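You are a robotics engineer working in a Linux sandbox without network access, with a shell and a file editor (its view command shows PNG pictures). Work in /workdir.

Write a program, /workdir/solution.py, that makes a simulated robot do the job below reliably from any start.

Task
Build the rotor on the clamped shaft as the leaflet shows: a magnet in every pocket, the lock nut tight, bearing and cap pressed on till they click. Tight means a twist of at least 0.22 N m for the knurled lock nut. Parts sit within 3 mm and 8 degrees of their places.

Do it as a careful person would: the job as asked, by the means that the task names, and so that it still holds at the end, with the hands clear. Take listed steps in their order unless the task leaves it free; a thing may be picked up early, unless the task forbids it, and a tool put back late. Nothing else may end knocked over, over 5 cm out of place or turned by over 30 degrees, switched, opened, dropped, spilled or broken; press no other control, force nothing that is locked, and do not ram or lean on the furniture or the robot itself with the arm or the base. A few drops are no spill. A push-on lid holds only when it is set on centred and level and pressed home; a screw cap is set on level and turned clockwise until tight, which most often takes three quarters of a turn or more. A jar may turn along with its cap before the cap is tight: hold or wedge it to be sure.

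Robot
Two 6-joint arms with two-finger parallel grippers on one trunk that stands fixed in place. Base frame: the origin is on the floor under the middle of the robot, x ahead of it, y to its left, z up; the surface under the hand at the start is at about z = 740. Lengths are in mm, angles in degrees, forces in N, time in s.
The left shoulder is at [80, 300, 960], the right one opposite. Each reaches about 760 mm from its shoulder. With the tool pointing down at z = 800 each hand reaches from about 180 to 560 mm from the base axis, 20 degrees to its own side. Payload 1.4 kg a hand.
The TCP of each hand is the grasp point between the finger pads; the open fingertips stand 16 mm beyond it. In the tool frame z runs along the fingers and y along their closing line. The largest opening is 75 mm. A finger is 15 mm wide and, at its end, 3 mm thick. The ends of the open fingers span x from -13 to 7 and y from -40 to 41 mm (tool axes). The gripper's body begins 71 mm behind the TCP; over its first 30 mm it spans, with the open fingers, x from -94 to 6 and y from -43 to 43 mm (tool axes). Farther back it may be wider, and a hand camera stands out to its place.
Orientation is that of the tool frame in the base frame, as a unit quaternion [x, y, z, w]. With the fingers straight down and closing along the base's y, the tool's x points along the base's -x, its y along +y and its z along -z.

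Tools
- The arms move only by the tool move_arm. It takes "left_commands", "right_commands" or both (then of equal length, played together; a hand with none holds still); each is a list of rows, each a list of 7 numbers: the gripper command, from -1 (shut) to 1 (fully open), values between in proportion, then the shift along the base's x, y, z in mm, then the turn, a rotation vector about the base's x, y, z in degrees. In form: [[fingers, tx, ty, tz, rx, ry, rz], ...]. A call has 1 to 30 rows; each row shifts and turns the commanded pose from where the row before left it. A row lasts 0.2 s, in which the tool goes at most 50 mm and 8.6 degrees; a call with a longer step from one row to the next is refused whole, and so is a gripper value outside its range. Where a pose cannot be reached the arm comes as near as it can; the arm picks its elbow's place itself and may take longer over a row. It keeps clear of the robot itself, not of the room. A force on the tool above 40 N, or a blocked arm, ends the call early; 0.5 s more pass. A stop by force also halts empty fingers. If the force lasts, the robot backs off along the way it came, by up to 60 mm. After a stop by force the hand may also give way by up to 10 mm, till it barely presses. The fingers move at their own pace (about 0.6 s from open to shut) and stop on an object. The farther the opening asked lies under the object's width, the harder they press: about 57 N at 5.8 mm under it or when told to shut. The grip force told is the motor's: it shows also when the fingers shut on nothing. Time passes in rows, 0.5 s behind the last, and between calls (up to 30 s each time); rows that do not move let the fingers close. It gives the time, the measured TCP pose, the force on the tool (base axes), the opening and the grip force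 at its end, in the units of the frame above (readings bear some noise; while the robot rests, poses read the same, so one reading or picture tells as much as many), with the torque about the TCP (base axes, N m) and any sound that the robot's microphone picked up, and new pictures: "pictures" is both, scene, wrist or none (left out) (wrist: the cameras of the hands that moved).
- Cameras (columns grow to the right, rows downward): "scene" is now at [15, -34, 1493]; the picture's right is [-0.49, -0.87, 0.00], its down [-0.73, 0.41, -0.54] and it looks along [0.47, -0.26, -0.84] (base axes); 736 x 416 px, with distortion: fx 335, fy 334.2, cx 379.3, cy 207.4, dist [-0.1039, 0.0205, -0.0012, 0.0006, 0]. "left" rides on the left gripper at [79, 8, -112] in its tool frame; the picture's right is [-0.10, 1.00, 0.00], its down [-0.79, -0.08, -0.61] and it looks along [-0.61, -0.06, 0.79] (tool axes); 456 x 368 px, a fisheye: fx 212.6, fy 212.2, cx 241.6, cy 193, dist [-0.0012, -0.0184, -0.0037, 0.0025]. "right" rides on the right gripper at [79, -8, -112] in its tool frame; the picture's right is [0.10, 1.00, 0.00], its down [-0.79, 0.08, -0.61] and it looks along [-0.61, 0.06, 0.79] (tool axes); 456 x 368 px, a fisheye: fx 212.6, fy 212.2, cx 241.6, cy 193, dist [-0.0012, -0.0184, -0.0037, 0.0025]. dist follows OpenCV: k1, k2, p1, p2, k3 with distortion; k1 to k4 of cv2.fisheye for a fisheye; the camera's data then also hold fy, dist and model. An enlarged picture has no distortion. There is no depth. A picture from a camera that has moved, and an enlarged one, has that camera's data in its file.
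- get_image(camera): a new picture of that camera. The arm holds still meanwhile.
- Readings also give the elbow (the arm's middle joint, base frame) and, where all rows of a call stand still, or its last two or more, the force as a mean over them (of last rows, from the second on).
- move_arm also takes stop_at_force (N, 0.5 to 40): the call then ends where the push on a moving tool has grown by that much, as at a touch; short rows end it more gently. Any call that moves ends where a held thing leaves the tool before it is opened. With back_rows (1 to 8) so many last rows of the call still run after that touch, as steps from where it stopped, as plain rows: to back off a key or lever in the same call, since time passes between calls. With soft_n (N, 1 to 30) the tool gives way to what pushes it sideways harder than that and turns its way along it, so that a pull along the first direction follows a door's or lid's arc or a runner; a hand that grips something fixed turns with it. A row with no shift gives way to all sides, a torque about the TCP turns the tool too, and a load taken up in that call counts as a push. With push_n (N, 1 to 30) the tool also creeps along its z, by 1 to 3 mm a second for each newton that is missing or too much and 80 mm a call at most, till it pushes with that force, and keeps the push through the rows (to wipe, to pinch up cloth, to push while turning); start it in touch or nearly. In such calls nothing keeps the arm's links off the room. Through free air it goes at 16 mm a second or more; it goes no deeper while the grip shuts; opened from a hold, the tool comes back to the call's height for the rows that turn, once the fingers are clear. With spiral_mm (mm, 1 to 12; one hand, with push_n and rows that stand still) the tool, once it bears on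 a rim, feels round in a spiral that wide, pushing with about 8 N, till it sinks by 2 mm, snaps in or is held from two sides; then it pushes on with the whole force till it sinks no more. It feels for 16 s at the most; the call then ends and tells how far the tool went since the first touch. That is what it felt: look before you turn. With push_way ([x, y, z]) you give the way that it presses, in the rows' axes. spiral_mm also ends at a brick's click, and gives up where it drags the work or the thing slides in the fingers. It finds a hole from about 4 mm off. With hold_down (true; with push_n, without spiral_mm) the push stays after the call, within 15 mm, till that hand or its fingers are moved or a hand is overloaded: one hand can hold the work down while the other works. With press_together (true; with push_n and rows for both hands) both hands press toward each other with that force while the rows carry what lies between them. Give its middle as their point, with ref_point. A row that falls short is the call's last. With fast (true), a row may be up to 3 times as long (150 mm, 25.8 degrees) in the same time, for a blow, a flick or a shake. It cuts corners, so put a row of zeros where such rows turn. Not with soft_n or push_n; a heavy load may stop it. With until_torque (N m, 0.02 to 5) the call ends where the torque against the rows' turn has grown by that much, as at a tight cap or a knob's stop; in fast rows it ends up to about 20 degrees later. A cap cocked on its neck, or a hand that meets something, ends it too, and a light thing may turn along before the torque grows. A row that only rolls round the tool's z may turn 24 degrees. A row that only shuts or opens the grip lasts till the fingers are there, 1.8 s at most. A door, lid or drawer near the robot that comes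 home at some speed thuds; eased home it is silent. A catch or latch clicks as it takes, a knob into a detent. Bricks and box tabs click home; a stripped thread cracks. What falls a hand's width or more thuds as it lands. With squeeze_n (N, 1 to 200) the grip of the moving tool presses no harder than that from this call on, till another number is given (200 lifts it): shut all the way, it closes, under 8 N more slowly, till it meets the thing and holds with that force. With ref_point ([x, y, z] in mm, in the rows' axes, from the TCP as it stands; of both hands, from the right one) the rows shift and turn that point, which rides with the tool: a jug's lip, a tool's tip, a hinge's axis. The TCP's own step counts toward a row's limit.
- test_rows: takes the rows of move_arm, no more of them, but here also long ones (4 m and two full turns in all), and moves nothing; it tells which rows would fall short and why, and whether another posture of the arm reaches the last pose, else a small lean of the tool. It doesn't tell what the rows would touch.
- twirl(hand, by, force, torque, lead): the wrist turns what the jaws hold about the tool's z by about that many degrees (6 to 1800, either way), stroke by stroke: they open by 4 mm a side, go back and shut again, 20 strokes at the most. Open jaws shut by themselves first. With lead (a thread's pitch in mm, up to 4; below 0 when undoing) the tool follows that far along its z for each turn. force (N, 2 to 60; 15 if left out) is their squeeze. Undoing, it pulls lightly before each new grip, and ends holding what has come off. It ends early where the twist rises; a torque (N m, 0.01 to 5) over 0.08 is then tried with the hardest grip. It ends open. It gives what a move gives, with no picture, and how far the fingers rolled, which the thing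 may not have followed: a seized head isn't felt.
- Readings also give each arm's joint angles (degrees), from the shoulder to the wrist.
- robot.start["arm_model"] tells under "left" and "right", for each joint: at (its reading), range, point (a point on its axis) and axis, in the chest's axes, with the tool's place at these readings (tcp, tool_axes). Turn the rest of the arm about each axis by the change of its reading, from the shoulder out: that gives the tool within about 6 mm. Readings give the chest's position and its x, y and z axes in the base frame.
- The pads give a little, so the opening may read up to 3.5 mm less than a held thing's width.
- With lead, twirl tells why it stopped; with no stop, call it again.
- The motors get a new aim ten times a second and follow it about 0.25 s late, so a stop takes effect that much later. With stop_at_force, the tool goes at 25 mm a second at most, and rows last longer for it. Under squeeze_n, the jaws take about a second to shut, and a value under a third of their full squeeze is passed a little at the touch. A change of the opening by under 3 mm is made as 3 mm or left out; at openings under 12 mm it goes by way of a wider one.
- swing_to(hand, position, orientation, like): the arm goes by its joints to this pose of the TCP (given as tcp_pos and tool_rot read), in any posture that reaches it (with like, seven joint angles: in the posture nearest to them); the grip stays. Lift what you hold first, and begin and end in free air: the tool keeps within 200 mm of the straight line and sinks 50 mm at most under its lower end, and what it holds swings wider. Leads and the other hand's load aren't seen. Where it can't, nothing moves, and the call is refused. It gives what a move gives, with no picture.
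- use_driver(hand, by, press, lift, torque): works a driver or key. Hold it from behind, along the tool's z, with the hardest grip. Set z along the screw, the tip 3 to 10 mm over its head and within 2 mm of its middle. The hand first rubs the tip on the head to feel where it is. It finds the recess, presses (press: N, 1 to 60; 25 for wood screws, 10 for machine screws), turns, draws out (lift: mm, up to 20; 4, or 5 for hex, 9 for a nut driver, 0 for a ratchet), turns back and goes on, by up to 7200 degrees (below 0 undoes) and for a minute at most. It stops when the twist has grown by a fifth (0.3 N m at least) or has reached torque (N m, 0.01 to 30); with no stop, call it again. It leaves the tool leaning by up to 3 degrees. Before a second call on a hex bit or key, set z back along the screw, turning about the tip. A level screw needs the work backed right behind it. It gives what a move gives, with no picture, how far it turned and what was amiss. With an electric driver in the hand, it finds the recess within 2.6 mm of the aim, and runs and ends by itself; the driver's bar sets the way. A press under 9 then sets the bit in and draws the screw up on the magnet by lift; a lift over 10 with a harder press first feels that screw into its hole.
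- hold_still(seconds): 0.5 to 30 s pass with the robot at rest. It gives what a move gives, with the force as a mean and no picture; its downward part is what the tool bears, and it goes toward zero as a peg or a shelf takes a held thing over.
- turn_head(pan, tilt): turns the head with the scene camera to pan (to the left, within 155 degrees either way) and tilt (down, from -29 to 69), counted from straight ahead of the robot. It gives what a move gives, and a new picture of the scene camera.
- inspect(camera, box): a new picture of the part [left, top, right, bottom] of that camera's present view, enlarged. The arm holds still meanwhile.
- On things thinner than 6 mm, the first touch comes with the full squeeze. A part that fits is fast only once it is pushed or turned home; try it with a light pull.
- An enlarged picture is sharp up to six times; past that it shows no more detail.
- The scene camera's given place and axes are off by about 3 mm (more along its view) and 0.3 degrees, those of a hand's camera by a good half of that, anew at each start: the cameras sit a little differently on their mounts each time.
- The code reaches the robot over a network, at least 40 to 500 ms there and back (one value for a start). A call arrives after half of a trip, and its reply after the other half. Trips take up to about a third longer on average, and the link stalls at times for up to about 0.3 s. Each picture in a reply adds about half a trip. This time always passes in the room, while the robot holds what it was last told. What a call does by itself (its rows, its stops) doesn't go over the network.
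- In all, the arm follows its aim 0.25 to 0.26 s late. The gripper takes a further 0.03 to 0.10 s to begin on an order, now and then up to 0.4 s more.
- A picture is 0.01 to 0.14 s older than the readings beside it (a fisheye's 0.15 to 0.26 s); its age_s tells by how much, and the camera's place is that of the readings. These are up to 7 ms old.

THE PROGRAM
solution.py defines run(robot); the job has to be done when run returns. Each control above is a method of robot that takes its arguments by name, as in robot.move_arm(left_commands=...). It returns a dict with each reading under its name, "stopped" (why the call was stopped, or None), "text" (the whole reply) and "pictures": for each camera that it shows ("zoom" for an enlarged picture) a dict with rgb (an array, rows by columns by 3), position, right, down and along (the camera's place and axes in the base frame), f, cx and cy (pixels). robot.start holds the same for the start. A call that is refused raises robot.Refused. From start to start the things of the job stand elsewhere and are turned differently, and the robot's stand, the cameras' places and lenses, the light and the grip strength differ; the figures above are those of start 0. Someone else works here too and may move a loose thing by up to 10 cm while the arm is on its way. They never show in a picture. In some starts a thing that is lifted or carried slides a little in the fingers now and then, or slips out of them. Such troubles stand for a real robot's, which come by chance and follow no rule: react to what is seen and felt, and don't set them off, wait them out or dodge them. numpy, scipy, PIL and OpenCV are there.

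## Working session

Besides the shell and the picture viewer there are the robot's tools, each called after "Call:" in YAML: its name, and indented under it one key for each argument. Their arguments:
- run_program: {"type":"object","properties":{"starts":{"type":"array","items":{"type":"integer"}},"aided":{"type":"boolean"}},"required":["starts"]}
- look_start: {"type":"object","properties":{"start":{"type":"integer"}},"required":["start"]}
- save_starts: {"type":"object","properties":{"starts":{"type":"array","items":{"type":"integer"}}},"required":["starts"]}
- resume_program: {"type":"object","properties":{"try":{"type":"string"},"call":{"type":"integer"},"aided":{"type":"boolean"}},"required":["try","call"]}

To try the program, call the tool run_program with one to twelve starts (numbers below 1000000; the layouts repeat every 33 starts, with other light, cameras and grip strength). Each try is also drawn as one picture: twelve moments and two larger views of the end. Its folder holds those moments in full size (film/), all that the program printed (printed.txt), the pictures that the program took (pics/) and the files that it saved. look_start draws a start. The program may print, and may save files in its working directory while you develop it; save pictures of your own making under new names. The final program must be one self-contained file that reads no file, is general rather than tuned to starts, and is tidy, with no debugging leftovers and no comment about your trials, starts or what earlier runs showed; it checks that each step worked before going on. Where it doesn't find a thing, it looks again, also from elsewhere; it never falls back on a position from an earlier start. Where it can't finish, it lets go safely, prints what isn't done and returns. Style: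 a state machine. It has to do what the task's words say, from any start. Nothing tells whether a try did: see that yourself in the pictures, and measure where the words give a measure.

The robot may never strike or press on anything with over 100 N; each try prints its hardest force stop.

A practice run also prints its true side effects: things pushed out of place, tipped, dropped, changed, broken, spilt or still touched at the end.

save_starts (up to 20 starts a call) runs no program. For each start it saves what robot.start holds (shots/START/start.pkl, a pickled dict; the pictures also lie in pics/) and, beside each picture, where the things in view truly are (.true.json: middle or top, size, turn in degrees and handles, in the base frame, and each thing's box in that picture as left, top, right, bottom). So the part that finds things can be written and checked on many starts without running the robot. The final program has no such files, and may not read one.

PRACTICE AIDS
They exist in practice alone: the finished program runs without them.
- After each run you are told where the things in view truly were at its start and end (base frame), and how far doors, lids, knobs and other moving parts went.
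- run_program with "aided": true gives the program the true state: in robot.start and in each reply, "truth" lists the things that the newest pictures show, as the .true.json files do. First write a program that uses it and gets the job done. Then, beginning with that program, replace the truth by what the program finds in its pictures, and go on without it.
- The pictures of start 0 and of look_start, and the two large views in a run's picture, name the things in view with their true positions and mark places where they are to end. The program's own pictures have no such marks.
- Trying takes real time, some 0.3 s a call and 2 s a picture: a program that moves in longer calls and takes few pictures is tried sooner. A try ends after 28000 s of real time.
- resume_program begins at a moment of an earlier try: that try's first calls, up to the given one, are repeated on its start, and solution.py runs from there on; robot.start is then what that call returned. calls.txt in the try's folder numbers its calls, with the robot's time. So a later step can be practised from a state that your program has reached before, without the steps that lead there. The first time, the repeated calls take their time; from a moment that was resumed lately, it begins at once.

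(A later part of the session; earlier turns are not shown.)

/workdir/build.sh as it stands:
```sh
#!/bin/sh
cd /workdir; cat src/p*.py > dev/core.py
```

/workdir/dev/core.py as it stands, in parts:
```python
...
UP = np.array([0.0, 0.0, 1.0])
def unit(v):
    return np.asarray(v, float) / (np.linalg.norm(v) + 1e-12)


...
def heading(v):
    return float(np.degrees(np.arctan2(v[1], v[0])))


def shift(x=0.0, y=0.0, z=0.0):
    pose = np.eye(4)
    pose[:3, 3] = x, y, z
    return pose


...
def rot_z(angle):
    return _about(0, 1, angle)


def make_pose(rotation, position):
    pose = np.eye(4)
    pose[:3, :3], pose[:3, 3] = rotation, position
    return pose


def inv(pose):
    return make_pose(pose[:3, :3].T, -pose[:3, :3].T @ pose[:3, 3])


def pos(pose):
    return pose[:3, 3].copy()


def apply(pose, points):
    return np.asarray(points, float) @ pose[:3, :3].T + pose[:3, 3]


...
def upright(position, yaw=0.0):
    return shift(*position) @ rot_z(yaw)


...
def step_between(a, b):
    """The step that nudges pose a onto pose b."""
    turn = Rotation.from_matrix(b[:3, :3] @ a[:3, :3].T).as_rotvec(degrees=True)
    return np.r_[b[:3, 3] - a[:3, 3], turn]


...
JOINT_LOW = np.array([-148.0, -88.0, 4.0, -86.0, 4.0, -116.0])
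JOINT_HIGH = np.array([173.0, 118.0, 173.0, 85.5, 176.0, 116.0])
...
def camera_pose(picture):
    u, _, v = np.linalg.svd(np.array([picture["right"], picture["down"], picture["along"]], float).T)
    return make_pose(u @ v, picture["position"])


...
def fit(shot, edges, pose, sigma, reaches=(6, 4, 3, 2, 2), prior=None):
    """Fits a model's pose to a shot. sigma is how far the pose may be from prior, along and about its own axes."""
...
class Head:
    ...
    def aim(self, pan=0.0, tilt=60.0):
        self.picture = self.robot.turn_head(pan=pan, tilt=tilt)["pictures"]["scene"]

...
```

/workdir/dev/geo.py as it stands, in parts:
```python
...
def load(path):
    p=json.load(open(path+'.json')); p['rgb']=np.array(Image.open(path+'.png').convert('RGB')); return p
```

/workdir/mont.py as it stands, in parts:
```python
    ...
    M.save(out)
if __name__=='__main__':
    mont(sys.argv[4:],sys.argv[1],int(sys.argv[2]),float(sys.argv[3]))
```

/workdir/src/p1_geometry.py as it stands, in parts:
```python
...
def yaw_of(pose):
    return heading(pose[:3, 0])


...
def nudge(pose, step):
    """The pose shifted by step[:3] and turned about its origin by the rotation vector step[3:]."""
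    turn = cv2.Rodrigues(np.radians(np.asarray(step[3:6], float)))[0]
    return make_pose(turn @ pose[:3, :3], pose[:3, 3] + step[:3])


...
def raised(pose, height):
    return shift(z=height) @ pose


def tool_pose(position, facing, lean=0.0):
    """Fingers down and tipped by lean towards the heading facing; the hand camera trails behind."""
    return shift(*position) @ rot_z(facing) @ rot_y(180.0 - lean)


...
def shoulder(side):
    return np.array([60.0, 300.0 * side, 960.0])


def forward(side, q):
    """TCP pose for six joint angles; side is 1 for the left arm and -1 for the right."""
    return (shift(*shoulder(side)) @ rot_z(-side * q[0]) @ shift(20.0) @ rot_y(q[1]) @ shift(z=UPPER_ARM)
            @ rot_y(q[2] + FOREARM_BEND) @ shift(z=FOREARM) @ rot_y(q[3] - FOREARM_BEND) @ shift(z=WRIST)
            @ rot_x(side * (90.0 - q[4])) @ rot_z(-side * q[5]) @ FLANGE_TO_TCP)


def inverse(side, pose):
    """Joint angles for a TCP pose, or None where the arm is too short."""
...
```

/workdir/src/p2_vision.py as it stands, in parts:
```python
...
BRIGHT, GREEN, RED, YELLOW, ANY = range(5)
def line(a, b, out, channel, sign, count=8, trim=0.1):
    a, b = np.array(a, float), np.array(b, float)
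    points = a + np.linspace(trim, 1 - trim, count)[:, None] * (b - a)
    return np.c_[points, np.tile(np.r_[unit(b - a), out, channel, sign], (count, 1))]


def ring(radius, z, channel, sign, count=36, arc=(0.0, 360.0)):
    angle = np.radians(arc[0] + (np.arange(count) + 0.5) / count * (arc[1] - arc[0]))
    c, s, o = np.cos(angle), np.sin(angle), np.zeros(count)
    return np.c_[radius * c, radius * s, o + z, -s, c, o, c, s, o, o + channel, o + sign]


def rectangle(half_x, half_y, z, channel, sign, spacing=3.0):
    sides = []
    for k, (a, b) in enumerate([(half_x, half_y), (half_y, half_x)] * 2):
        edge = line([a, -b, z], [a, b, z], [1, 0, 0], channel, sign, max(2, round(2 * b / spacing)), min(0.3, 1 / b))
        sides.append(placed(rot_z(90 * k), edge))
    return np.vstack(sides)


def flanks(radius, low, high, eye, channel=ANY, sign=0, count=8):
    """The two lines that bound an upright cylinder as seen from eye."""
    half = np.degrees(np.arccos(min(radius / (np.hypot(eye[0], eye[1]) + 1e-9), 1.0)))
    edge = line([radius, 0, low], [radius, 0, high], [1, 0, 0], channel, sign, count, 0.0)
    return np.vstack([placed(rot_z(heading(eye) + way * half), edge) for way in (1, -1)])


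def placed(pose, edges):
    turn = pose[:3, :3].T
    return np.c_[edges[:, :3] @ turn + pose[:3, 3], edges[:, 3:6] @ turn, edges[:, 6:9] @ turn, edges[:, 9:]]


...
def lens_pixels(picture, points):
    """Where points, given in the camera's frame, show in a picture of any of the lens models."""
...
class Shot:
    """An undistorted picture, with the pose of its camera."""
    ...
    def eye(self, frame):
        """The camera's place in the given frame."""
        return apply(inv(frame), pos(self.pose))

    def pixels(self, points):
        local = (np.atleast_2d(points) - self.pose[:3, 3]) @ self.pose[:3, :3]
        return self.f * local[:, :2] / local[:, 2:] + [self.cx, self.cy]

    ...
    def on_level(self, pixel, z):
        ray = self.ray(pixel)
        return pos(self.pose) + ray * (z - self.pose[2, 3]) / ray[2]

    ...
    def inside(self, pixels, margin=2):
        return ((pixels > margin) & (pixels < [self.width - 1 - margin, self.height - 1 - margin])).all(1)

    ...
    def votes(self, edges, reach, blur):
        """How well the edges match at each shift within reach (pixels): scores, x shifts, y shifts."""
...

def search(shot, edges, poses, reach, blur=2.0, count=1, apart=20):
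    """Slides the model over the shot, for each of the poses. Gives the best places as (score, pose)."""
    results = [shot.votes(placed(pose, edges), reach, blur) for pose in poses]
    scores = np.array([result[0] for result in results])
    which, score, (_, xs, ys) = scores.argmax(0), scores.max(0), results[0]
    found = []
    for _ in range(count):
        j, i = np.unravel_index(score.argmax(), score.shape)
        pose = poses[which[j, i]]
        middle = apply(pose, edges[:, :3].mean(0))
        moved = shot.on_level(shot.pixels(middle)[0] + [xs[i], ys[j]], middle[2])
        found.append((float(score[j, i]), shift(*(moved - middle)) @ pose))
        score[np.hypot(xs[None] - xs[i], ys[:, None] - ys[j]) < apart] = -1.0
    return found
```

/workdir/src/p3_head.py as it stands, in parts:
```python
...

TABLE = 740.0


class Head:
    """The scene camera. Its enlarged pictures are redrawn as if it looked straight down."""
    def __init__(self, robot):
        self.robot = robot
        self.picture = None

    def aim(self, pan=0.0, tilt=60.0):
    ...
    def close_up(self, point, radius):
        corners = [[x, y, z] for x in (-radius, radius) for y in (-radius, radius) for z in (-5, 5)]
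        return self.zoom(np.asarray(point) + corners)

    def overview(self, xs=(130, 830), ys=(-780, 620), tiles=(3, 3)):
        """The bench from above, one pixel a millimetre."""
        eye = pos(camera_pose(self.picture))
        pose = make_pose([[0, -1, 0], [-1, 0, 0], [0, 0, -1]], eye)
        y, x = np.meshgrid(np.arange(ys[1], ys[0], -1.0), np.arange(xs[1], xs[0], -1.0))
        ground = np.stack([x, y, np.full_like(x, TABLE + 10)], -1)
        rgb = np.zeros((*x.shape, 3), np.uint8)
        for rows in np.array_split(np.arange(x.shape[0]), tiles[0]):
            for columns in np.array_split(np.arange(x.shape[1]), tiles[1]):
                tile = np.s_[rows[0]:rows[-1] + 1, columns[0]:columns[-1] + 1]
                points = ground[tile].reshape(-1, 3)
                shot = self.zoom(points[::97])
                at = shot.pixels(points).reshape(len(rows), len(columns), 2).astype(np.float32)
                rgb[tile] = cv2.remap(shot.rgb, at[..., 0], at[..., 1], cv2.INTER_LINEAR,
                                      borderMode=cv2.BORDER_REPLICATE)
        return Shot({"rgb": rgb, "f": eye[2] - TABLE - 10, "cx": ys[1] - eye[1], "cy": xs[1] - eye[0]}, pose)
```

View /tmp/m.png

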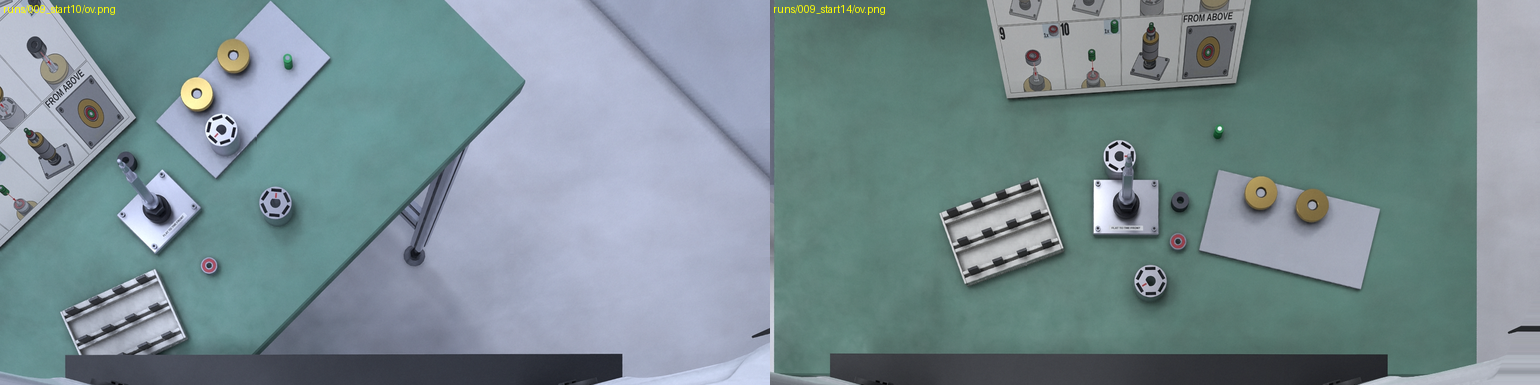

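```bash
cd /workdir && cat dev/t_plate.py | head -70; sed -n 1,60p dev/t_bundle.py; python - <<'E'
import pickle
s=pickle.load(open('shots/14/start.pkl','rb'))
print([k for k in s.keys()])
print({k:v for k,v in s['pictures']['left'].items() if k!='rgb'})
E
```

```text
import sys,pickle; sys.path.insert(0,'/workdir/dev')
from h import *; from vis import *
S=np.array([454.2,-26.9,740]); YAW=180-0.2
def sockets(z=14,bx=41,by=51): return np.vstack([ring(2.3,z,LUM,1,12,(x*bx,y*by)) for x in(1,-1) for y in(1,-1)])
PL=rect(49.5,59.5,10,GREEN,1,step=4)
def tocam(sh,E,x):
    C=moved(E,rz(YAW),S); C=moved(C,sh.R.T,-sh.R.T@sh.o)
    piv=np.array([0,0,140.]); D=expm(x[3:6]); return moved(C,D,piv-D@piv+x[:3])
out=[];ims=[]
for run in ('006_start14','006_start47'):
  for tag,cmd,r,rd in pickle.load(open(f'runs/{run}/log.pkl','rb')):
    if not tag.startswith('view'): continue
    sh=Shot(r['pictures']['zoom']); best=None
    E=np.vstack([PL,ring(24,16,LUM,1,24)])
    for a in(-6,-3,0,3,6):
        x=np.r_[0,0,0,0,0,a]; d,sc=search(sh,tocam(sh,E,x),50,2.5)
        if best is None or sc>best[0]: best=sc,x,d
    sc,x,d=best; x=x.astype(float); z=tocam(sh,E,x)[:,2].mean(); x[:2]+=d*z/sh.f
    x,inl,cov=fit([sh],lambda x:[tocam(sh,PL,x)],x,[8,8,8,4,4,4],(10,8,5,3))
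    E=np.vstack([PL,sockets()])
    x,inl,cov=fit([sh],lambda x:[tocam(sh,E,x)],x,[8,8,8,4,4,4],(3,2,2))
    print(run,tag,round(sc,2),x,inl.mean().round(2),np.sqrt(np.diag(cov)))
    out.append((run,tag[5:],r['pictures']['zoom'],rd,x)); ims.append(draw(sh,tocam(sh,E,x),inl,1))
pickle.dump(out,open('/tmp/pl.pkl','wb'))
Image.fromarray(np.vstack([np.hstack(ims[i:i+12:4]) for i in (0,24)])).save('/tmp/m3.png')
import sys,pickle; sys.path.insert(0,'/workdir/dev')
from h import *; from vis import *
D=pickle.load(open('/tmp/pl.pkl','rb'))
SOCK=np.vstack([ring(2.1,13,LUM,1,12,(x*41,y*51)) for x in(1,-1) for y in(1,-1)])
LABEL=rect(4.5,31.2,10,LUM,0,(39,0),step=3)
CORE=np.vstack([moved(rect(2.8,9.35,26,LUM,1,(22.3,0),step=3),rz(60*k),0) for k in range(6)])
BEAR=np.vstack([ring(12.5,9,RED,-1,24),ring(7.45,9,RED,1,16)])
OBJ=[[SOCK,np.array([455,-30.2,180.])],[CORE,np.array([313.9,-73.3,121.2])],[CORE,np.array([535,-18,-90.])],[BEAR,np.array([392.7,-124.9,0])]]
def world(objs): return np.vstack([moved(E,rz(p[2]),[p[0],p[1],740]) for E,p in objs])
def tocam(sh,C,x):
    C=moved(C,sh.R.T,-sh.R.T@sh.o); piv=np.array([0,0,140.]); Dm=expm(x[3:6]); return moved(C,Dm,piv-Dm@piv+x[:3])
shots=[Shot(d[2]) for d in D]; X=[d[4].copy() for d in D]
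for i,sh in enumerate(shots): X[i][:3]-=sh.R.T@[0.8,-3.3,0]
for it in range(3):
    W=world(OBJ); I=[]
    for i,sh in enumerate(shots):
        X[i],inl,cov=fit([sh],lambda x:[tocam(sh,W,x)],X[i],[8,8,8,4,4,4],(6,4,3,2,2) if it==0 else (2,2)); I.append((inl.sum(),*np.sqrt(np.diag(cov))))
    for k in (1,2,3):
        OBJ[k][1],inl,_=fit(shots,lambda p:[tocam(sh,world([(OBJ[k][0],p)]),x) for sh,x in zip(shots,X)],OBJ[k][1],[2,2,2],(3,2)); print(k,OBJ[k][1],inl.mean())
print(np.median(I,0),np.min(I,0),np.max(I,0))
out=[]
for d,sh,x,q in zip(D,shots,X,I):
    Dm=expm(x[3:6]); piv=np.array([0,0,140.]); t=piv-Dm@piv+x[:3]
    Rt=sh.R@Dm.T; ot=sh.o-Rt@t
    out.append((d[0],d[1],sh.R,sh.o,Rt,ot,six(d[3][d[1]+'_joint angles']),q))
pickle.dump(out,open('/tmp/bun.pkl','wb'))
['stopped', 'text', 't', 'left_tcp_pos', 'left_tool_rot', 'left_contact_force', 'left_wrist_torque', 'left_grip_width', 'left_grip_force', 'left_joint angles', 'left_elbow', 'right_tcp_pos', 'right_tool_rot', 'right_contact_force', 'right_wrist_torque', 'right_grip_width', 'right_grip_force', 'right_joint angles', 'right_elbow', 'chest position', 'chest axes', 'head pan, tilt', 'pictures', 'arm_model']
{'position': array([317.8, 307.1, 998.3]), 'right': array([0.1032, 0.9947, 0.0074]), 'down': array([ 0.7915, -0.0867,  0.605 ]), 'along': array([ 0.6024, -0.0565, -0.7962]), 'f': 212.6, 'cx': 241.6, 'cy': 193.0, 'fy': 212.2, 'dist': array([-0.0012, -0.0184, -0.0037,  0.0025]), 'model': 'fisheye', 'age_s': 0.23}
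```

```bash
cd /workdir
cat > src/p3_parts.py <<'E'
# --------------------------------------------------------------------- parts
# A part's frame has its origin in the middle of its underside and z up.

TABLE = 740.0
POCKET_RADIUS = 22.3


def outline(radius, low, high, eye, channel, sign, count=14):
    """The silhouette of an upright cylinder."""
    near = heading(eye)
    return np.vstack([ring(radius, high, channel, sign, count, (near + 95, near + 265)),
                      ring(radius, low, channel, sign, count, (near - 80, near + 80)),
                      flanks(radius, low + 1, high - 1, eye, channel, sign, max(1, int((high - low) / 4)))])


def box_outline(half, eye, low=0.0):
    """The silhouette of a dark box that stands on its underside, above the height low."""
    half = np.array(half, float)
    seen = np.sign(eye - half * UP) * (np.abs(eye - half * UP) > half)
    edges = []
    for k, (i, j) in enumerate([(1, 2), (0, 2), (0, 1)]):
        for a, b in [(1, 1), (1, -1), (-1, 1), (-1, -1)]:
            if (seen[i] == a) != (seen[j] == b):
                out = a * np.eye(3)[i] + b * np.eye(3)[j]
                middle, reach = (out + UP) * half, half * np.eye(3)[k]
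                edges.append(line(middle - reach, middle + reach, unit(out), BRIGHT, 1, int(half[k]) + 1,
                                  0.5 / half[k]))
    edges = np.vstack(edges)
    return edges[edges[:, 2] >= low - 1e-6]


def plate_edges(eye):
    sockets = [placed(shift(41 * a, 51 * b), ring(2.1, 13, BRIGHT, 1, 10)) for a in (1, -1) for b in (1, -1)]
    border = rectangle(48.7, 58.7, 10, ANY, 0, 6.0)
    return np.vstack(sockets + [border, placed(shift(39), rectangle(4.5, 31.2, 10, BRIGHT, 0, 6.0)),
                                outline(23.8, 10, 22, eye, BRIGHT, 1, 8)])


def pocket_edges(index):
    return placed(rot_z(60 * index) @ shift(POCKET_RADIUS), rectangle(2.8, 9.35, 26, BRIGHT, 1))


def core_edges(eye):
    return np.vstack([pocket_edges(k) for k in range(6)])


def disc_edges(eye):
    return np.vstack([outline(28.8, 0, 5, eye, YELLOW, -1), ring(10.1, 5, ANY, 0, 16)])


def nut_edges(eye):
    return np.vstack([outline(15.7, 0, 12, eye, BRIGHT, 1), ring(6.55, 12, BRIGHT, 1, 12)])


def bearing_edges(eye):
    return np.vstack([ring(12.5, 9, RED, -1, 24), ring(7.45, 9, RED, 1, 16), outline(15, 0, 9, eye, ANY, 0, 6)])


def cap_edges(eye):
    return outline(7.5, 0, 14, eye, GREEN, -1)


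def magnet_edges(eye):
    return box_outline([2.5, 9, 13], eye, low=8)


class Kind:
    """A kind of part: its size, the height at which it usually rests, and its look."""

    def __init__(self, name, edges, radius, height, rest, yaws=(0,)):
        self.name, self.edges, self.radius, self.height, self.rest, self.yaws = name, edges, radius, height, rest, yaws


PLATE = Kind("plate", plate_edges, 75, 10, 0, range(0, 360, 6))
CORE = Kind("core", core_edges, 29, 26, 0, range(0, 60, 6))
DISC = Kind("disc", disc_edges, 28.8, 5, 17)
NUT = Kind("nut", nut_edges, 15.7, 12, 0)
BEARING = Kind("bearing", bearing_edges, 15, 9, 0)
CAP = Kind("cap", cap_edges, 7.5, 14, 0)
MAGNET = Kind("magnet", magnet_edges, 9, 26, 6, range(0, 180, 12))


def candidates(shot, kind, poses, reach, blur, count=1):
    """The best places for a part within reach (mm) of any of the poses, as (score, pose)."""
    scale = shot.scale(pos(poses[0]))
    found = []
    for pose in poses:
        found += search(shot, kind.edges(shot.eye(pose)), pose, np.multiply(reach, scale), blur, count,
                        kind.radius * scale)
    return strongest(found, 1.6 * kind.radius)[:count]


def strongest(found, apart):
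    kept = []
    for score, pose in sorted(found, key=lambda item: -item[0]):
        if all(np.linalg.norm(pos(pose) - pos(other)) > apart for _, other in kept):
            kept.append((score, pose))
    return kept


E
python - <<'E'
import re
s=open('/workdir/src/p2_vision.py').read()
i=s.index('def search(')
s=s[:i]+'''def search(shot, edges, pose, reach, blur=2.0, count=1, apart=20):
    """Slides the model over the shot, level with pose. Gives the best places as (score, pose)."""
    score, xs, ys = shot.votes(placed(pose, edges), reach, blur)
    middle = apply(pose, edges[:, :3].mean(0))
    found = []
    for _ in range(count):
        j, i = np.unravel_index(score.argmax(), score.shape)
        moved = shot.on_level(shot.pixels(middle)[0] + [xs[i], ys[j]], middle[2])
        found.append((float(score[j, i]), shift(*(moved - middle)) @ pose))
        score[np.hypot(xs[None] - xs[i], ys[:, None] - ys[j]) < apart] = -1.0
    return found


'''
open('/workdir/src/p2_vision.py','w').write(s)
s=open('/workdir/src/p3_head.py').read().replace('TABLE = 740.0\n\n','')
open('/workdir/src/p4_head.py','w').write(s)
E
rm src/p3_head.py; ./build.sh
cat > dev/t_ov.py <<'E'
import sys,pickle,glob,time; sys.path.insert(0,'/workdir/dev')
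from core import *
np.set_printoptions(precision=1,suppress=True,linewidth=200)
def scan(shot,kind,count):
    found=[]
    for x in np.arange(220,830,175):
        for y in np.arange(-690,620,175):
            found+=candidates(shot,kind,[upright([x,y,TABLE+kind.rest],a) for a in kind.yaws],90,1.5 if kind is not PLATE else 2.5,min(count,6))
    return strongest(found,1.6*kind.radius)[:count]
if __name__=='__main__':
  for f in sorted(glob.glob('runs/00[89]_*/ov.pkl')):
    s=Shot(*pickle.load(open(f,'rb'))); print(f[5:-7],end=' ')
    out={}
    for k,n in ((PLATE,2),(CORE,3),(DISC,3),(NUT,3),(BEARING,2),(CAP,3),(MAGNET,14)):
        t=time.time(); c=scan(s,k,n); out[k.name]=c
        print(k.name,' '.join('%d'%(100*a) for a,_ in (c if k is not MAGNET else c[:1]+c[10:])),end=' | ')
    print(); pickle.dump(out,open(f.replace('ov.pkl','cand.pkl'),'wb'))
E
time python dev/t_ov.py
```

```text
008_start0 plate 51 26 | core 84 82 32 | disc 66 64 22 | nut 74 56 44 | bearing 69 51 | cap 85 39 38 | magnet 76 68 67 63 63 | 
008_start1 plate 53 27 | core 80 76 29 | disc 65 65 22 | nut 75 57 45 | bearing 69 46 | cap 86 80 55 | magnet 77 69 68 68 66 | 
008_start2 plate 55 27 | core 83 81 31 | disc 70 66 25 | nut 71 55 42 | bearing 69 49 | cap 86 80 62 | magnet 82 74 74 74 73 | 
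008_start3 plate 51 27 | core 82 81 35 | disc 67 66 19 | nut 57 40 38 | bearing 71 42 | cap 84 59 43 | magnet 77 68 68 68 67 | 
008_start4 plate 51 29 | core 84 82 34 | disc 68 66 26 | nut 75 56 45 | bearing 71 57 | cap 86 64 47 | magnet 81 69 66 65 64 | 
008_start5 plate 53 26 | core 82 73 32 | disc 65 64 23 | nut 70 57 43 | bearing 68 44 | cap 85 78 51 | magnet 78 70 69 69 67 | 
008_start6 plate 52 31 | core 82 80 29 | disc 66 64 25 | nut 69 55 45 | bearing 69 57 | cap 86 63 60 | magnet 79 67 66 64 64 | 
008_start7 plate 57 27 | core 85 82 29 | disc 67 66 28 | nut 62 55 44 | bearing 52 46 | cap 86 63 42 | magnet 83 70 70 69 69 | 
008_start8 plate 53 29 | core 84 83 33 | disc 72 71 20 | nut 67 53 39 | bearing 70 42 | cap 88 45 45 | magnet 78 71 71 68 68 | 
008_start9 plate 54 27 | core 82 82 32 | disc 67 67 25 | nut 63 52 43 | bearing 70 55 | cap 85 83 62 | magnet 82 72 72 72 70 | 
009_start10 plate 40 27 | core 85 82 35 | disc 71 65 41 | nut 65 55 55 | bearing 70 44 | cap 88 41 39 | magnet 76 70 70 70 70 | 
009_start14 plate 52 27 | core 84 78 30 | disc 66 65 23 | nut 63 55 45 | bearing 70 48 | cap 84 81 57 | magnet 82 71 71 69 69 | 
real	7m6.889s
user	7m2.411s
sys	0m4.162s
```

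```bash
cd /workdir && python - <<'E'
s=open('src/p3_parts.py').read()
s=s.replace('''def plate_edges(eye):
    sockets = [placed(shift(41 * a, 51 * b), ring(2.1, 13, BRIGHT, 1, 10)) for a in (1, -1) for b in (1, -1)]
    border = rectangle(48.7, 58.7, 10, ANY, 0, 6.0)
    return np.vstack(sockets + [border, placed(shift(39), rectangle(4.5, 31.2, 10, BRIGHT, 0, 6.0)),
                                outline(23.8, 10, 22, eye, BRIGHT, 1, 8)])
''','''def collar_edges(eye):
    return outline(23.8, 10, 22, eye, BRIGHT, 1, 10)


def plate_outline(eye):
    return np.vstack([rectangle(49.5, 59.5, 9, GREEN, 1, 8.0), collar_edges(eye)])


def plate_edges(eye):
    sockets = [placed(shift(41 * a, 51 * b), ring(2.1, 13, BRIGHT, 1, 12)) for a in (1, -1) for b in (1, -1)]
    return np.vstack(sockets + [rectangle(48.6, 58.6, 10, BRIGHT, 0, 8.0),
                                placed(shift(39), rectangle(4.5, 31.2, 10, BRIGHT, 0, 6.0))])
''')
s=s.replace('PLATE = Kind("plate", plate_edges, 75, 10, 0, range(0, 360, 6))','COLLAR = Kind("collar", collar_edges, 24, 22, 0)\nPLATE = Kind("plate", plate_outline, 75, 10, 0, range(0, 180, 5))')
s+='''def find_plate(shot, guess, reach, yaws, sigma):
    """Fits the shaft's plate: first its outline, then its bolts and label."""
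    best = None
    for _, pose in candidates(shot, PLATE, [guess @ rot_z(yaw) for yaw in yaws], reach, 3.0):
        rough = fit(shot, plate_outline(shot.eye(pose)), pose, sigma, (14, 10, 7, 5, 3)).pose
        for start in [rough @ shift(z=z) @ rot_z(turn) for turn in (0, 180) for z in (0, -2, 2)]:
            match = fit(shot, plate_edges(None), start, sigma, (5, 4, 3, 2, 2))
            if best is None or match.share > best.share:
                best = match
    return best


'''
open('src/p3_parts.py','w').write(s)
E
./build.sh
cat > dev/dbg.py <<'E'
from core import *
np.set_printoptions(precision=2,suppress=True,linewidth=200)
def draw(shot,edges,pose,hits=None,scale=1):
    im=cv2.resize(shot.rgb,None,fx=scale,fy=scale,interpolation=cv2.INTER_CUBIC).copy()
    at=shot.pixels(apply(pose,edges[:,:3]))
    for k,(x,y) in enumerate((at+0.5)*scale-0.5):
        cv2.circle(im,(int(round(x*8)),int(round(y*8))),7,(0,255,0) if hits is None or hits[k] else (255,0,0),-1,cv2.LINE_AA,3)
    return im
def sheet(ims,cols,out,labels=None):
    h=max(i.shape[0] for i in ims); w=max(i.shape[1] for i in ims); rows=(len(ims)+cols-1)//cols
    M=np.zeros((rows*h,cols*w,3),np.uint8)
    for k,i in enumerate(ims):
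        M[k//cols*h:k//cols*h+i.shape[0],k%cols*w:k%cols*w+i.shape[1]]=i
        if labels: cv2.putText(M,str(labels[k]),(k%cols*w+3,k//cols*h+14),0,0.45,(255,255,0),1,cv2.LINE_AA)
    cv2.imwrite(out,M[...,::-1])
E
cat > dev/t_pl2.py <<'E'
import sys,pickle,time; sys.path.insert(0,'/workdir/dev')
from dbg import *
G=upright([455,-30.2,740],180); ims=[]; sh=[]
ref=pickle.load(open('/tmp/bun.pkl','rb')); i=0; E=[]
for run in ('006_start14','006_start47'):
  for tag,cmd,r,rd in pickle.load(open(f'runs/{run}/log.pkl','rb')):
    if not tag.startswith('view'): continue
    i+=1
    if i%3: continue
    p=r['pictures']['zoom']; s=Shot(p,camera_pose(p)); t=time.time()
    m=find_plate(s,G,60,(-8,-4,0,4,8),[15,15,15,5,5,5])
    R=ref[i-1]; e=step_between(G,make_pose(R[4],R[5])@inv(s.pose)@m.pose); E.append(e); sh.append(m.share)
    ims.append(draw(s,plate_edges(None),m.pose,m.hits))
print(time.time()-t,np.array(sh)); E=np.array(E); print(np.median(E,0),E.std(0),abs(E).max(0),m.spread)
sheet(ims[::6],3,'/tmp/m.png')
E
python dev/t_pl2.py
```

```text
0.28924083709716797 [0.96 0.98 0.96 0.95 0.87 0.94 0.98 0.92 0.86 0.98 0.97 0.97 0.94 0.93 0.94 0.98 0.93 0.96 0.94 0.98 0.95 0.93 0.98 0.81 0.87 0.98 0.97 0.93 0.9  0.96 0.95 0.96]
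[ 0.11 -0.03  0.23 -0.07 -0.23 -0.02] [0.1  0.15 0.46 0.23 0.25 0.09] [0.26 0.56 1.77 0.64 0.6  0.18] [0.2  0.15 0.64 0.7  0.6  0.14]
```

View /tmp/m.png

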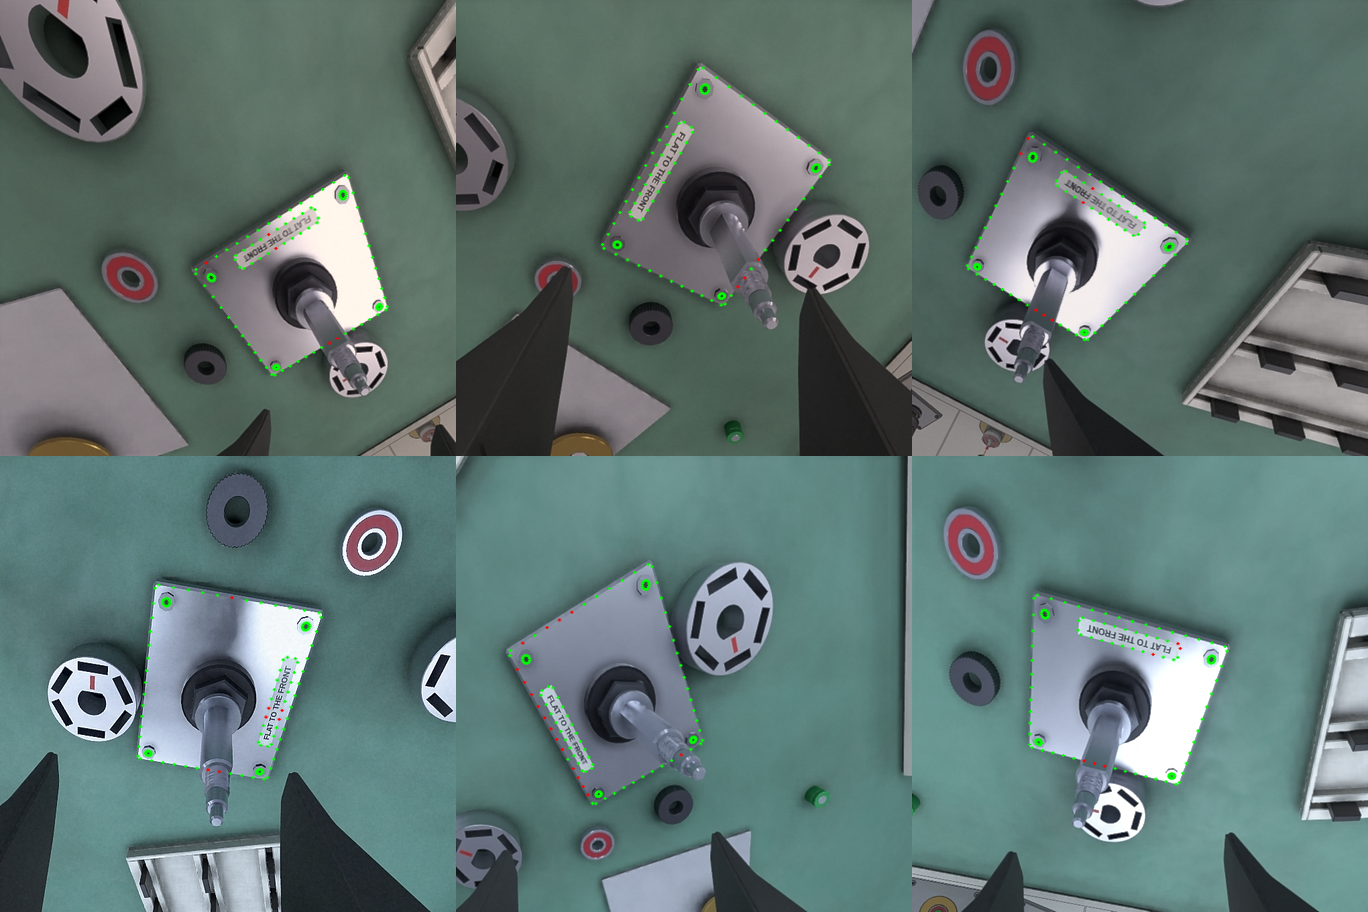

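```bash
cd /workdir && python - <<'E'
s=open('src/p4_head.py').read()
s=s.rstrip('\n')+'''

    def survey(self):
        """Takes a new overview, and marks what lies beyond the bench's free top: floor, trunk and leaflet."""
        self.view = self.overview()
        green = np.clip(100 * cv2.medianBlur(self.view.channels[..., GREEN], 5) + 50, 0, 255).astype(np.uint8)
        other = cv2.threshold(green, 0, 1, cv2.THRESH_BINARY_INV | cv2.THRESH_OTSU)[1]
        other = cv2.morphologyEx(other, cv2.MORPH_CLOSE, disk(8))
        labels = cv2.connectedComponents(cv2.morphologyEx(other, cv2.MORPH_OPEN, disk(36)))[1]
        rim = np.r_[labels[0], labels[:, 0], labels[:, -1]]
        self.beyond = np.isin(labels, rim[rim > 0])

    def is_beyond(self, point):
        x, y = self.view.pixels(point)[0].astype(int)
        return not self.view.inside(np.array([[x, y]]))[0] or bool(self.beyond[y, x])

    def scan(self, kind, count):
        """The likeliest places of a kind of part in the overview, as (score, pose)."""
        found = []
        for x in np.arange(220, 830, 175):
            for y in np.arange(-690, 700, 175):
                poses = [upright([x, y, TABLE + kind.rest], yaw) for yaw in kind.yaws]
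                found += candidates(self.view, kind, poses, 90, 1.5, min(count, 8))
        found = [(score - 0.3 * self.is_beyond(pos(pose)), pose) for score, pose in found]
        return strongest(found, 1.6 * kind.radius)[:count]

    def find_plate(self):
        best = None
        for _, collar in self.scan(COLLAR, 3):
            match = find_plate(self.close_up(pos(collar), 95), collar, 8, PLATE.yaws, [5, 5, 0.3, 0.1, 0.1, 5])
            if best is None or match.share > best.share:
                best = match
        return best


def disk(radius):
    return cv2.getStructuringElement(cv2.MORPH_ELLIPSE, (2 * radius + 1, 2 * radius + 1))


'''
s=s.replace("        self.picture = None\n","        self.picture = self.view = self.beyond = None\n").replace("ys=(-780, 620)","ys=(-780, 720)")
open('src/p4_head.py','w').write(s)
E
cat > src/p5_arm.py <<'E'
# ---------------------------------------------------------------------- arms

JOINT_FRICTION = np.array([0.15, 0.45, 0.3, 0.3, 0.3, 0.3])
ERROR_SIZES = np.r_[[3.0] * 6, [3.0] * 3, [1.7] * 3, [0.2] * 3]


class Arm:
    """An arm with its hand camera.

    The joint readings are off by nearly constant angles. These, the shoulder's place as the head sees it and the
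    camera's seat are estimated from views of the plate. Poses given to and by this class are corrected ones.
    """

    def __init__(self, robot, side):
        self.robot, self.side, self.name = robot, side, "left" if side > 0 else "right"
        self.lens = robot.start["pictures"][self.name]
        self.errors = np.zeros(15)
        self.sightings = []
        self.note(robot.start)
        self.command = self.reading
        self.mount = inv(self.reading) @ camera_pose(self.lens)
        self.jaws = self.width

    def note(self, reply):
        self.reply = reply
        turn = Rotation.from_quat(reply[self.name + "_tool_rot"]).as_matrix()
        self.reading = make_pose(turn, reply[self.name + "_tcp_pos"])
        self.width = reply[self.name + "_grip_width"]
        self.force = np.array(reply[self.name + "_contact_force"])
        return reply

    def corrected(self, reading, errors=None):
        errors = self.errors if errors is None else errors
        return shift(*errors[6:9]) @ forward(self.side, inverse(self.side, reading) + errors[:6])

    def pose(self):
        return self.corrected(self.reading)

    def seat(self, errors=None):
        """The camera's pose in the tool frame."""
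        return self.mount @ nudge(np.eye(4), (self.errors if errors is None else errors)[9:])

    def joints_for(self, pose):
        joints = inverse(self.side, shift(*-self.errors[6:9]) @ pose)
        return None if joints is None else joints - self.errors[:6]

    def margin(self, pose):
        """How many degrees the joints keep from their limits, and the elbow from being straight."""
        joints = self.joints_for(pose)
        return -90.0 if joints is None else float(min((joints - JOINT_LOW).min(), (JOINT_HIGH - joints).min()))

    def add_sighting(self, shot, seen, known):
        """Refines the errors by a shot in which a thing with the known pose appeared at the seen pose."""
        self.sightings.append((shot.reading, inv(shot.pose) @ seen, known))

        def misses(errors):
            steps = [step_between(pose, self.corrected(reading, errors) @ self.seat(errors) @ relative)
                     for reading, relative, pose in self.sightings]
            return np.r_[(np.array(steps) / [0.8, 0.8, 1.0, 0.4, 0.4, 0.3]).ravel(), errors / ERROR_SIZES]

        self.errors = least_squares(misses, self.errors, loss="soft_l1", f_scale=2.0, x_scale=ERROR_SIZES).x

    def look(self, points):
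        """An enlarged shot of the hand camera that takes in the given points."""
        height, width = self.lens["rgb"].shape[:2]
        at = lens_pixels(self.lens, apply(inv(self.pose() @ self.seat()), points))
        half = np.clip(np.ptp(at, axis=0).max() / 2, 30, 150)
        x, y = np.clip((at.min(0) + at.max(0)) / 2, half, [width - half, height - half])
        box = [float(x - half), float(y - half), float(x + half), float(y + half)]
        picture = self.robot.inspect(camera=self.name, box=box)["pictures"]["zoom"]
        reading = camera_pose(picture) @ inv(self.mount)
        shot = Shot(picture, self.corrected(reading) @ self.seat())
        shot.reading, shot.tool = reading, self.corrected(reading)
        return shot

    def look_at(self, point, radius):
        return self.look(np.asarray(point) + radius * np.vstack([np.eye(3), -np.eye(3)]))

    def row(self, step=(0.0,) * 6):
        return [float(np.clip(self.jaws / 37.5 - 1, -1, 1)), *map(float, step)]

    def send(self, rows, **options):
        return self.note(self.robot.move_arm(**{self.name + "_commands": rows}, **options))

    def drive(self, commands, speed=150.0, rest=0, **options):
        """Runs through uncorrected poses at speed (mm a second)."""
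        rows, last = [], self.command
        for command in commands:
            step = step_between(last, command)
            count = int(np.ceil(max(np.linalg.norm(step[:3]) / min(0.2 * speed, 48),
                                    np.linalg.norm(step[3:]) / min(0.1 * speed, 8), 1e-6)))
            rows += [self.row(step / count)] * count
            last = command
        rows += [self.row()] * rest
        self.command = last
        for first in range(0, len(rows), 30):
            reply = self.send(rows[first:first + 30], **options)
            if reply["stopped"]:
                self.command = self.reading
                break
        return reply

    def move(self, *poses, **options):
        return self.drive([forward(self.side, self.joints_for(pose)) for pose in poses], **options)

    def swing(self, pose):
        joints = self.joints_for(pose)
        self.command = forward(self.side, joints)
        return self.note(self.robot.swing_to(
            hand=self.name, position=pos(self.command).tolist(), like=np.insert(joints, 2, 0.0).tolist(),
            orientation=Rotation.from_matrix(self.command[:3, :3]).as_quat().tolist()))

    def set_jaws(self, width, **options):
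        self.jaws = width
        return self.send([self.row()], **options)

    def park(self):
        self.swing(tool_pose([130, 560 * self.side, 960], 75 * self.side))


E
./build.sh
cat >> dev/dbg.py <<'E'
import pickle,copy
class Rec:
    """logs calls; call numbers match calls.txt"""
    def __init__(s,robot): s._r=robot; s.start=robot.start; s.Refused=robot.Refused; s.log=[]
    def __getattr__(s,n):
        f=getattr(s._r,n)
        def g(**kw):
            r=f(**kw); s.log.append((n,kw,{k:v for k,v in r.items() if k not in('pictures',)})); return r
        return g
    def save(s): pickle.dump(s.log,open('log.pkl','wb'))
def extra(r): return {k:v for k,v in r.items() if not k.startswith(('left_','right_','chest','head','text','pictures','truth')) and k!='t' and v is not None}
def show(a,tag='',frame=None):
    P=a.pose() if frame is None else inv(frame)@a.pose()
    dq=inverse(a.side,a.reading)-inverse(a.side,a.command)
    print(tag,'t%.0f'%a.reply['t'],pos(P).round(1),'d',step_between(a.command,a.reading)[:3].round(1),'F',a.force.round(0),'w',a.width,extra(a.reply) or '')
def pp(P): 
    return '[%.1f %.1f %.1f y%.1f t%.1f,%.1f]'%(*pos(P),yaw_of(P),np.degrees(P[0,2]),np.degrees(P[1,2]))
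def keep(shot,name): pickle.dump((dict(rgb=shot.rgb,f=shot.f,cx=shot.cx,cy=shot.cy),shot.pose,getattr(shot,'tool',None)),open(name+'.shot','wb'))
def load(path):
    p,pose,tool=pickle.load(open(path,'rb')); s=Shot(p,pose); s.tool=tool; return s
def savearms(arms,name,**kw): pickle.dump(([{k:v for k,v in a.__dict__.items() if k!='robot'} for a in arms],kw),open(name,'wb'))
def loadarms(robot,name):
    D,kw=pickle.load(open(name,'rb')); out=[]
    for d in D:
        a=Arm.__new__(Arm); a.__dict__.update(d); a.robot=robot; out.append(a)
    return out,kw
E
cat > dev/t_ov2.py <<'E'
import sys,pickle,glob,time; sys.path.insert(0,'/workdir/dev')
from dbg import *
ims=[]
for f in sorted(glob.glob('runs/00[89]_*/ov.pkl')):
    s=Shot(*pickle.load(open(f,'rb'))); print(f[5:-7],end=' ')
    H=Head(None); H.overview=lambda:s; H.survey(); t=time.time()
    im=s.rgb.copy(); im[H.beyond]//=2
    for k,n,m in ((COLLAR,2,1),(DISC,3,2),(NUT,3,1),(BEARING,2,1),(CAP,2,1),(MAGNET,15,12)):
        c=H.scan(k,n)
        print(k.name,' '.join('%d'%(100*a) for a,_ in (c if k is not MAGNET else c[:1]+c[10:])),end=' | ')
        if k is COLLAR: p=pos(c[0][1]); print('dist %d %d'%tuple(np.linalg.norm((p-shoulder(a))[:2]) for a in (1,-1)),end=' | ')
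        for _,P in c[:m]: cv2.circle(im,tuple(s.pixels(apply(P,[0,0,k.height/2]))[0].astype(int).tolist()),int(k.radius+8),(255,0,0) if k is MAGNET else (255,255,0),3)
    print('%.0fs'%(time.time()-t)); ims.append(cv2.resize(im,None,fx=.36,fy=.36,interpolation=cv2.INTER_AREA))
sheet(ims,3,'/tmp/m.png')
E
python dev/t_ov2.py
```

```text
008_start0 collar 68 36 | dist 587 498 | disc 66 64 22 | nut 74 56 44 | bearing 69 32 | cap 85 38 | magnet 75 68 67 66 63 63 | 10s
008_start1 collar 68 61 | dist 542 385 | disc 65 65 21 | nut 75 57 41 | bearing 69 37 | cap 86 50 | magnet 77 69 68 66 65 63 | 10s
008_start2 collar 71 56 | dist 517 478 | disc 70 66 15 | nut 71 55 40 | bearing 69 29 | cap 86 62 | magnet 82 74 74 73 72 71 | 10s
008_start3 collar 71 58 | dist 591 436 | disc 67 66 19 | nut 57 40 37 | bearing 71 27 | cap 84 43 | magnet 77 68 68 68 67 67 | 10s
008_start4 collar 71 50 | dist 517 474 | disc 68 66 17 | nut 75 56 45 | bearing 71 40 | cap 86 47 | magnet 81 71 66 65 64 63 | 10s
008_start5 collar 68 56 | dist 549 450 | disc 65 64 22 | nut 70 57 40 | bearing 68 32 | cap 85 48 | magnet 78 69 69 67 67 66 | 10s
008_start6 collar 67 50 | dist 546 447 | disc 66 64 20 | nut 69 55 45 | bearing 69 37 | cap 86 43 | magnet 79 67 64 64 63 62 | 10s
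008_start7 collar 68 47 | dist 460 544 | disc 67 66 23 | nut 62 55 44 | bearing 52 28 | cap 86 42 | magnet 83 70 70 69 69 69 | 9s
008_start8 collar 70 63 | dist 556 516 | disc 72 71 20 | nut 67 53 39 | bearing 70 42 | cap 88 45 | magnet 78 72 71 71 68 68 | 10s
008_start9 collar 68 51 | dist 456 543 | disc 67 67 23 | nut 63 52 43 | bearing 70 33 | cap 85 53 | magnet 82 72 72 70 70 70 | 10s
009_start10 collar 69 63 | dist 387 741 | disc 71 65 41 | nut 55 53 39 | bearing 70 30 | cap 88 39 | magnet 76 62 62 61 61 60 | 7s
009_start14 collar 70 55 | dist 512 479 | disc 66 65 19 | nut 63 55 44 | bearing 70 38 | cap 84 51 | magnet 82 69 69 68 68 68 | 5s
```

View /tmp/m.png

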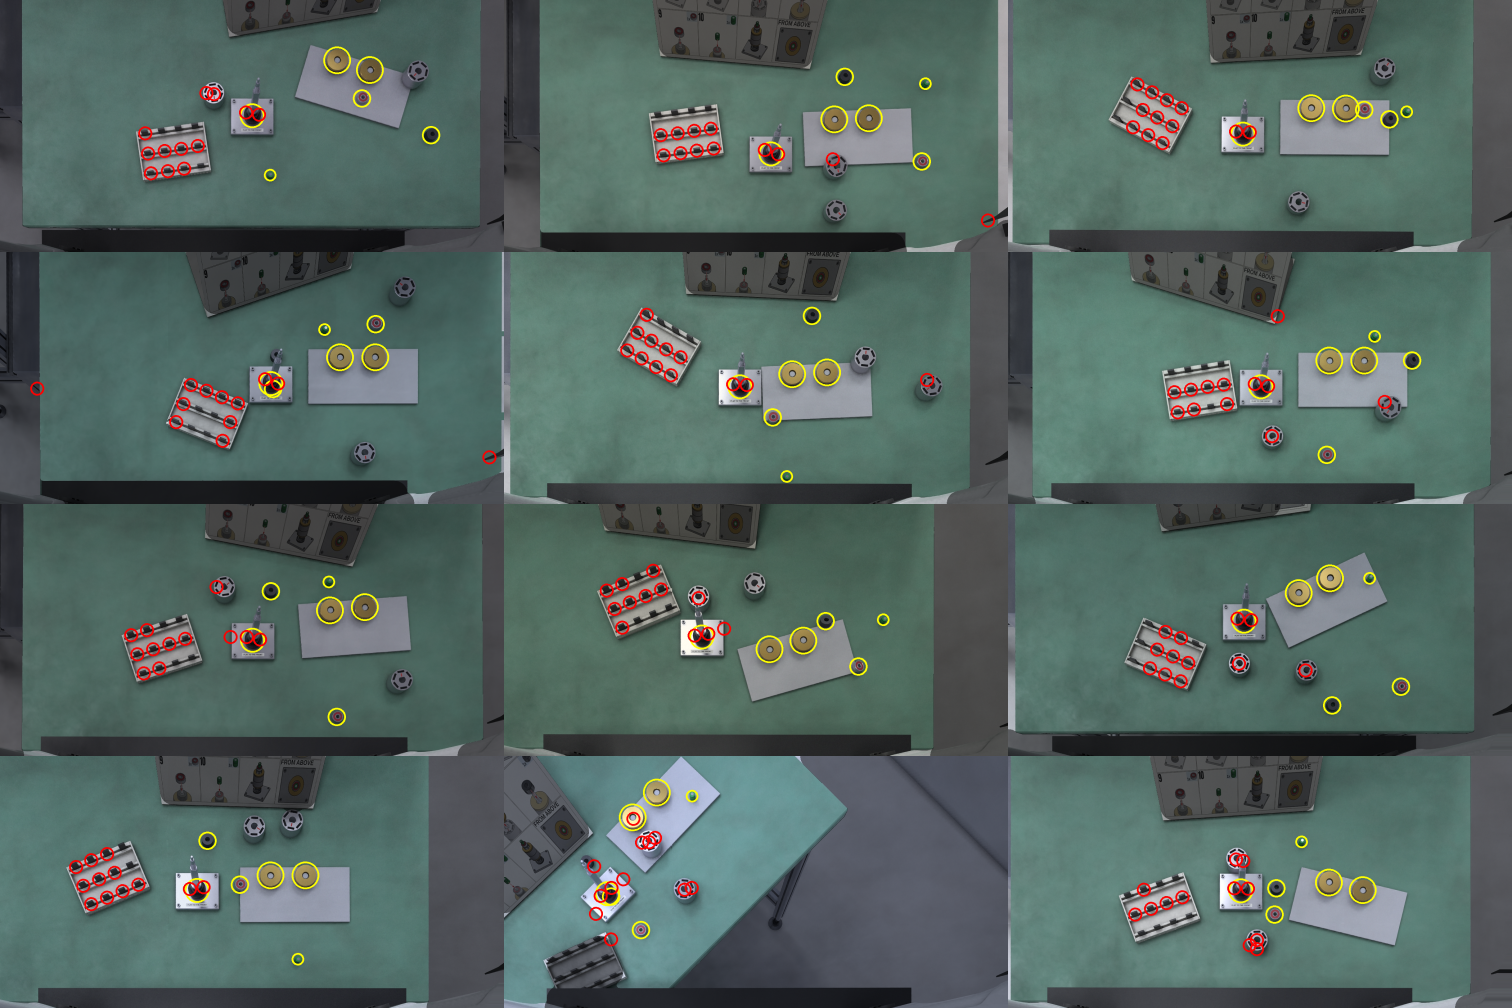

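```bash
cd /workdir && python - <<'E'
s=open('src/p5_arm.py').read()
s=s.replace('''    def swing(self, pose):''','''    def travel(self, pose):
        """Goes by the joints, never lower than the straight line."""
        first, last = inverse(self.side, self.command), self.joints_for(pose)
        low, high = self.corrected(self.command)[2, 3], pose[2, 3]
        commands = []
        for part in np.linspace(0, 1, 2 + int(np.abs(last - first).max() / 7))[1:]:
            between = self.corrected(forward(self.side, first + part * (last - first)))
            lifted = raised(between, max(0.0, low + part * (high - low) - between[2, 3]))
            commands.append(lifted if self.margin(lifted) > 0 else between)
        return self.move(*commands, speed=200.0)

    def radial(self, point):
        return heading(np.asarray(point) - shoulder(self.side))

    def calibrate(self, plate):
        """Looks at the plate in several postures. Tells whether the views agree."""
        middle, good = apply(plate, [0, 0, 10]), 0
        for turn, lean in [(0, 5), (-60, 15), (-35, 0), (0, 28), (35, 0), (70, 15)]:
            views = [shift(*rot_z(self.radial(middle))[:3, 0] * -back)
                     @ tool_pose(middle + 185 * UP, self.radial(middle) + turn, lean) @ shift(50.0)
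                     for back in range(0, 200, 15)]
            view = next((view for view in views if self.margin(view) > 4), None)
            if view is None:
                continue
            self.travel(view)
            first = not self.sightings
            shot = self.look_at(middle, 125 if first else 90)
            match = find_plate(shot, plate, 70 if first else 35, (-8, -4, 0, 4, 8), [15, 15, 15, 5, 5, 5])
            if match.share > 0.65:
                self.add_sighting(shot, match.pose, plate)
                good += 1
        return good >= 4

    def swing(self, pose):''')
open('src/p5_arm.py','w').write(s)
E
./build.sh
cat > solution.py <<'E'
import sys; sys.path.insert(0,'/workdir/dev')
from dbg import *
def run(robot):
    robot=Rec(robot)
    L,R=Arm(robot,1),Arm(robot,-1)
    for a in (L,R): a.park()
    H=Head(robot); H.aim(); H.survey()
    m=H.find_plate(); plate=m.pose; print('plate',pp(plate),m.share)
    for a in (L,R):
        ok=a.calibrate(plate); print(ok,len(a.sightings),a.errors.round(1))
        E=np.array([step_between(p,a.corrected(r)@a.seat()@rel) for r,rel,p in a.sightings]); print(E.std(0))
        show(a); a.travel(tool_pose([130,560*a.side,960],75*a.side))
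    found={k.name:[p for _,p in H.scan(k,n)] for k,n in ((DISC,2),(CORE,2),(NUT,1),(BEARING,1),(CAP,1))}
    for k,v in found.items(): print(k,*map(pp,v))
    savearms((L,R),'/workdir/dev/s14_a.pkl',plate=plate,found=found); print(len(robot.log))
    a=R
    for k in (DISC,CORE,NUT,BEARING,CAP):
        for i,P in enumerate(found[k.name]):
            for lean in (0,10,20,30):
                T=tool_pose(pos(P)+UP*(k.height+60),a.radial(pos(P)),lean)
                if a.margin(raised(T,110))>3: break
            if k is CORE and i==0 or k is CORE and pos(P)[0]>500: continue
            a.travel(raised(T,930-T[2,3])); a.move(T)
            keep(a.look_at(pos(P)+UP*k.height/2,k.radius+15),f'{k.name}{i}'); a.move(raised(T,930-T[2,3]))
    robot.save()
E
```

```text
(no output)
```

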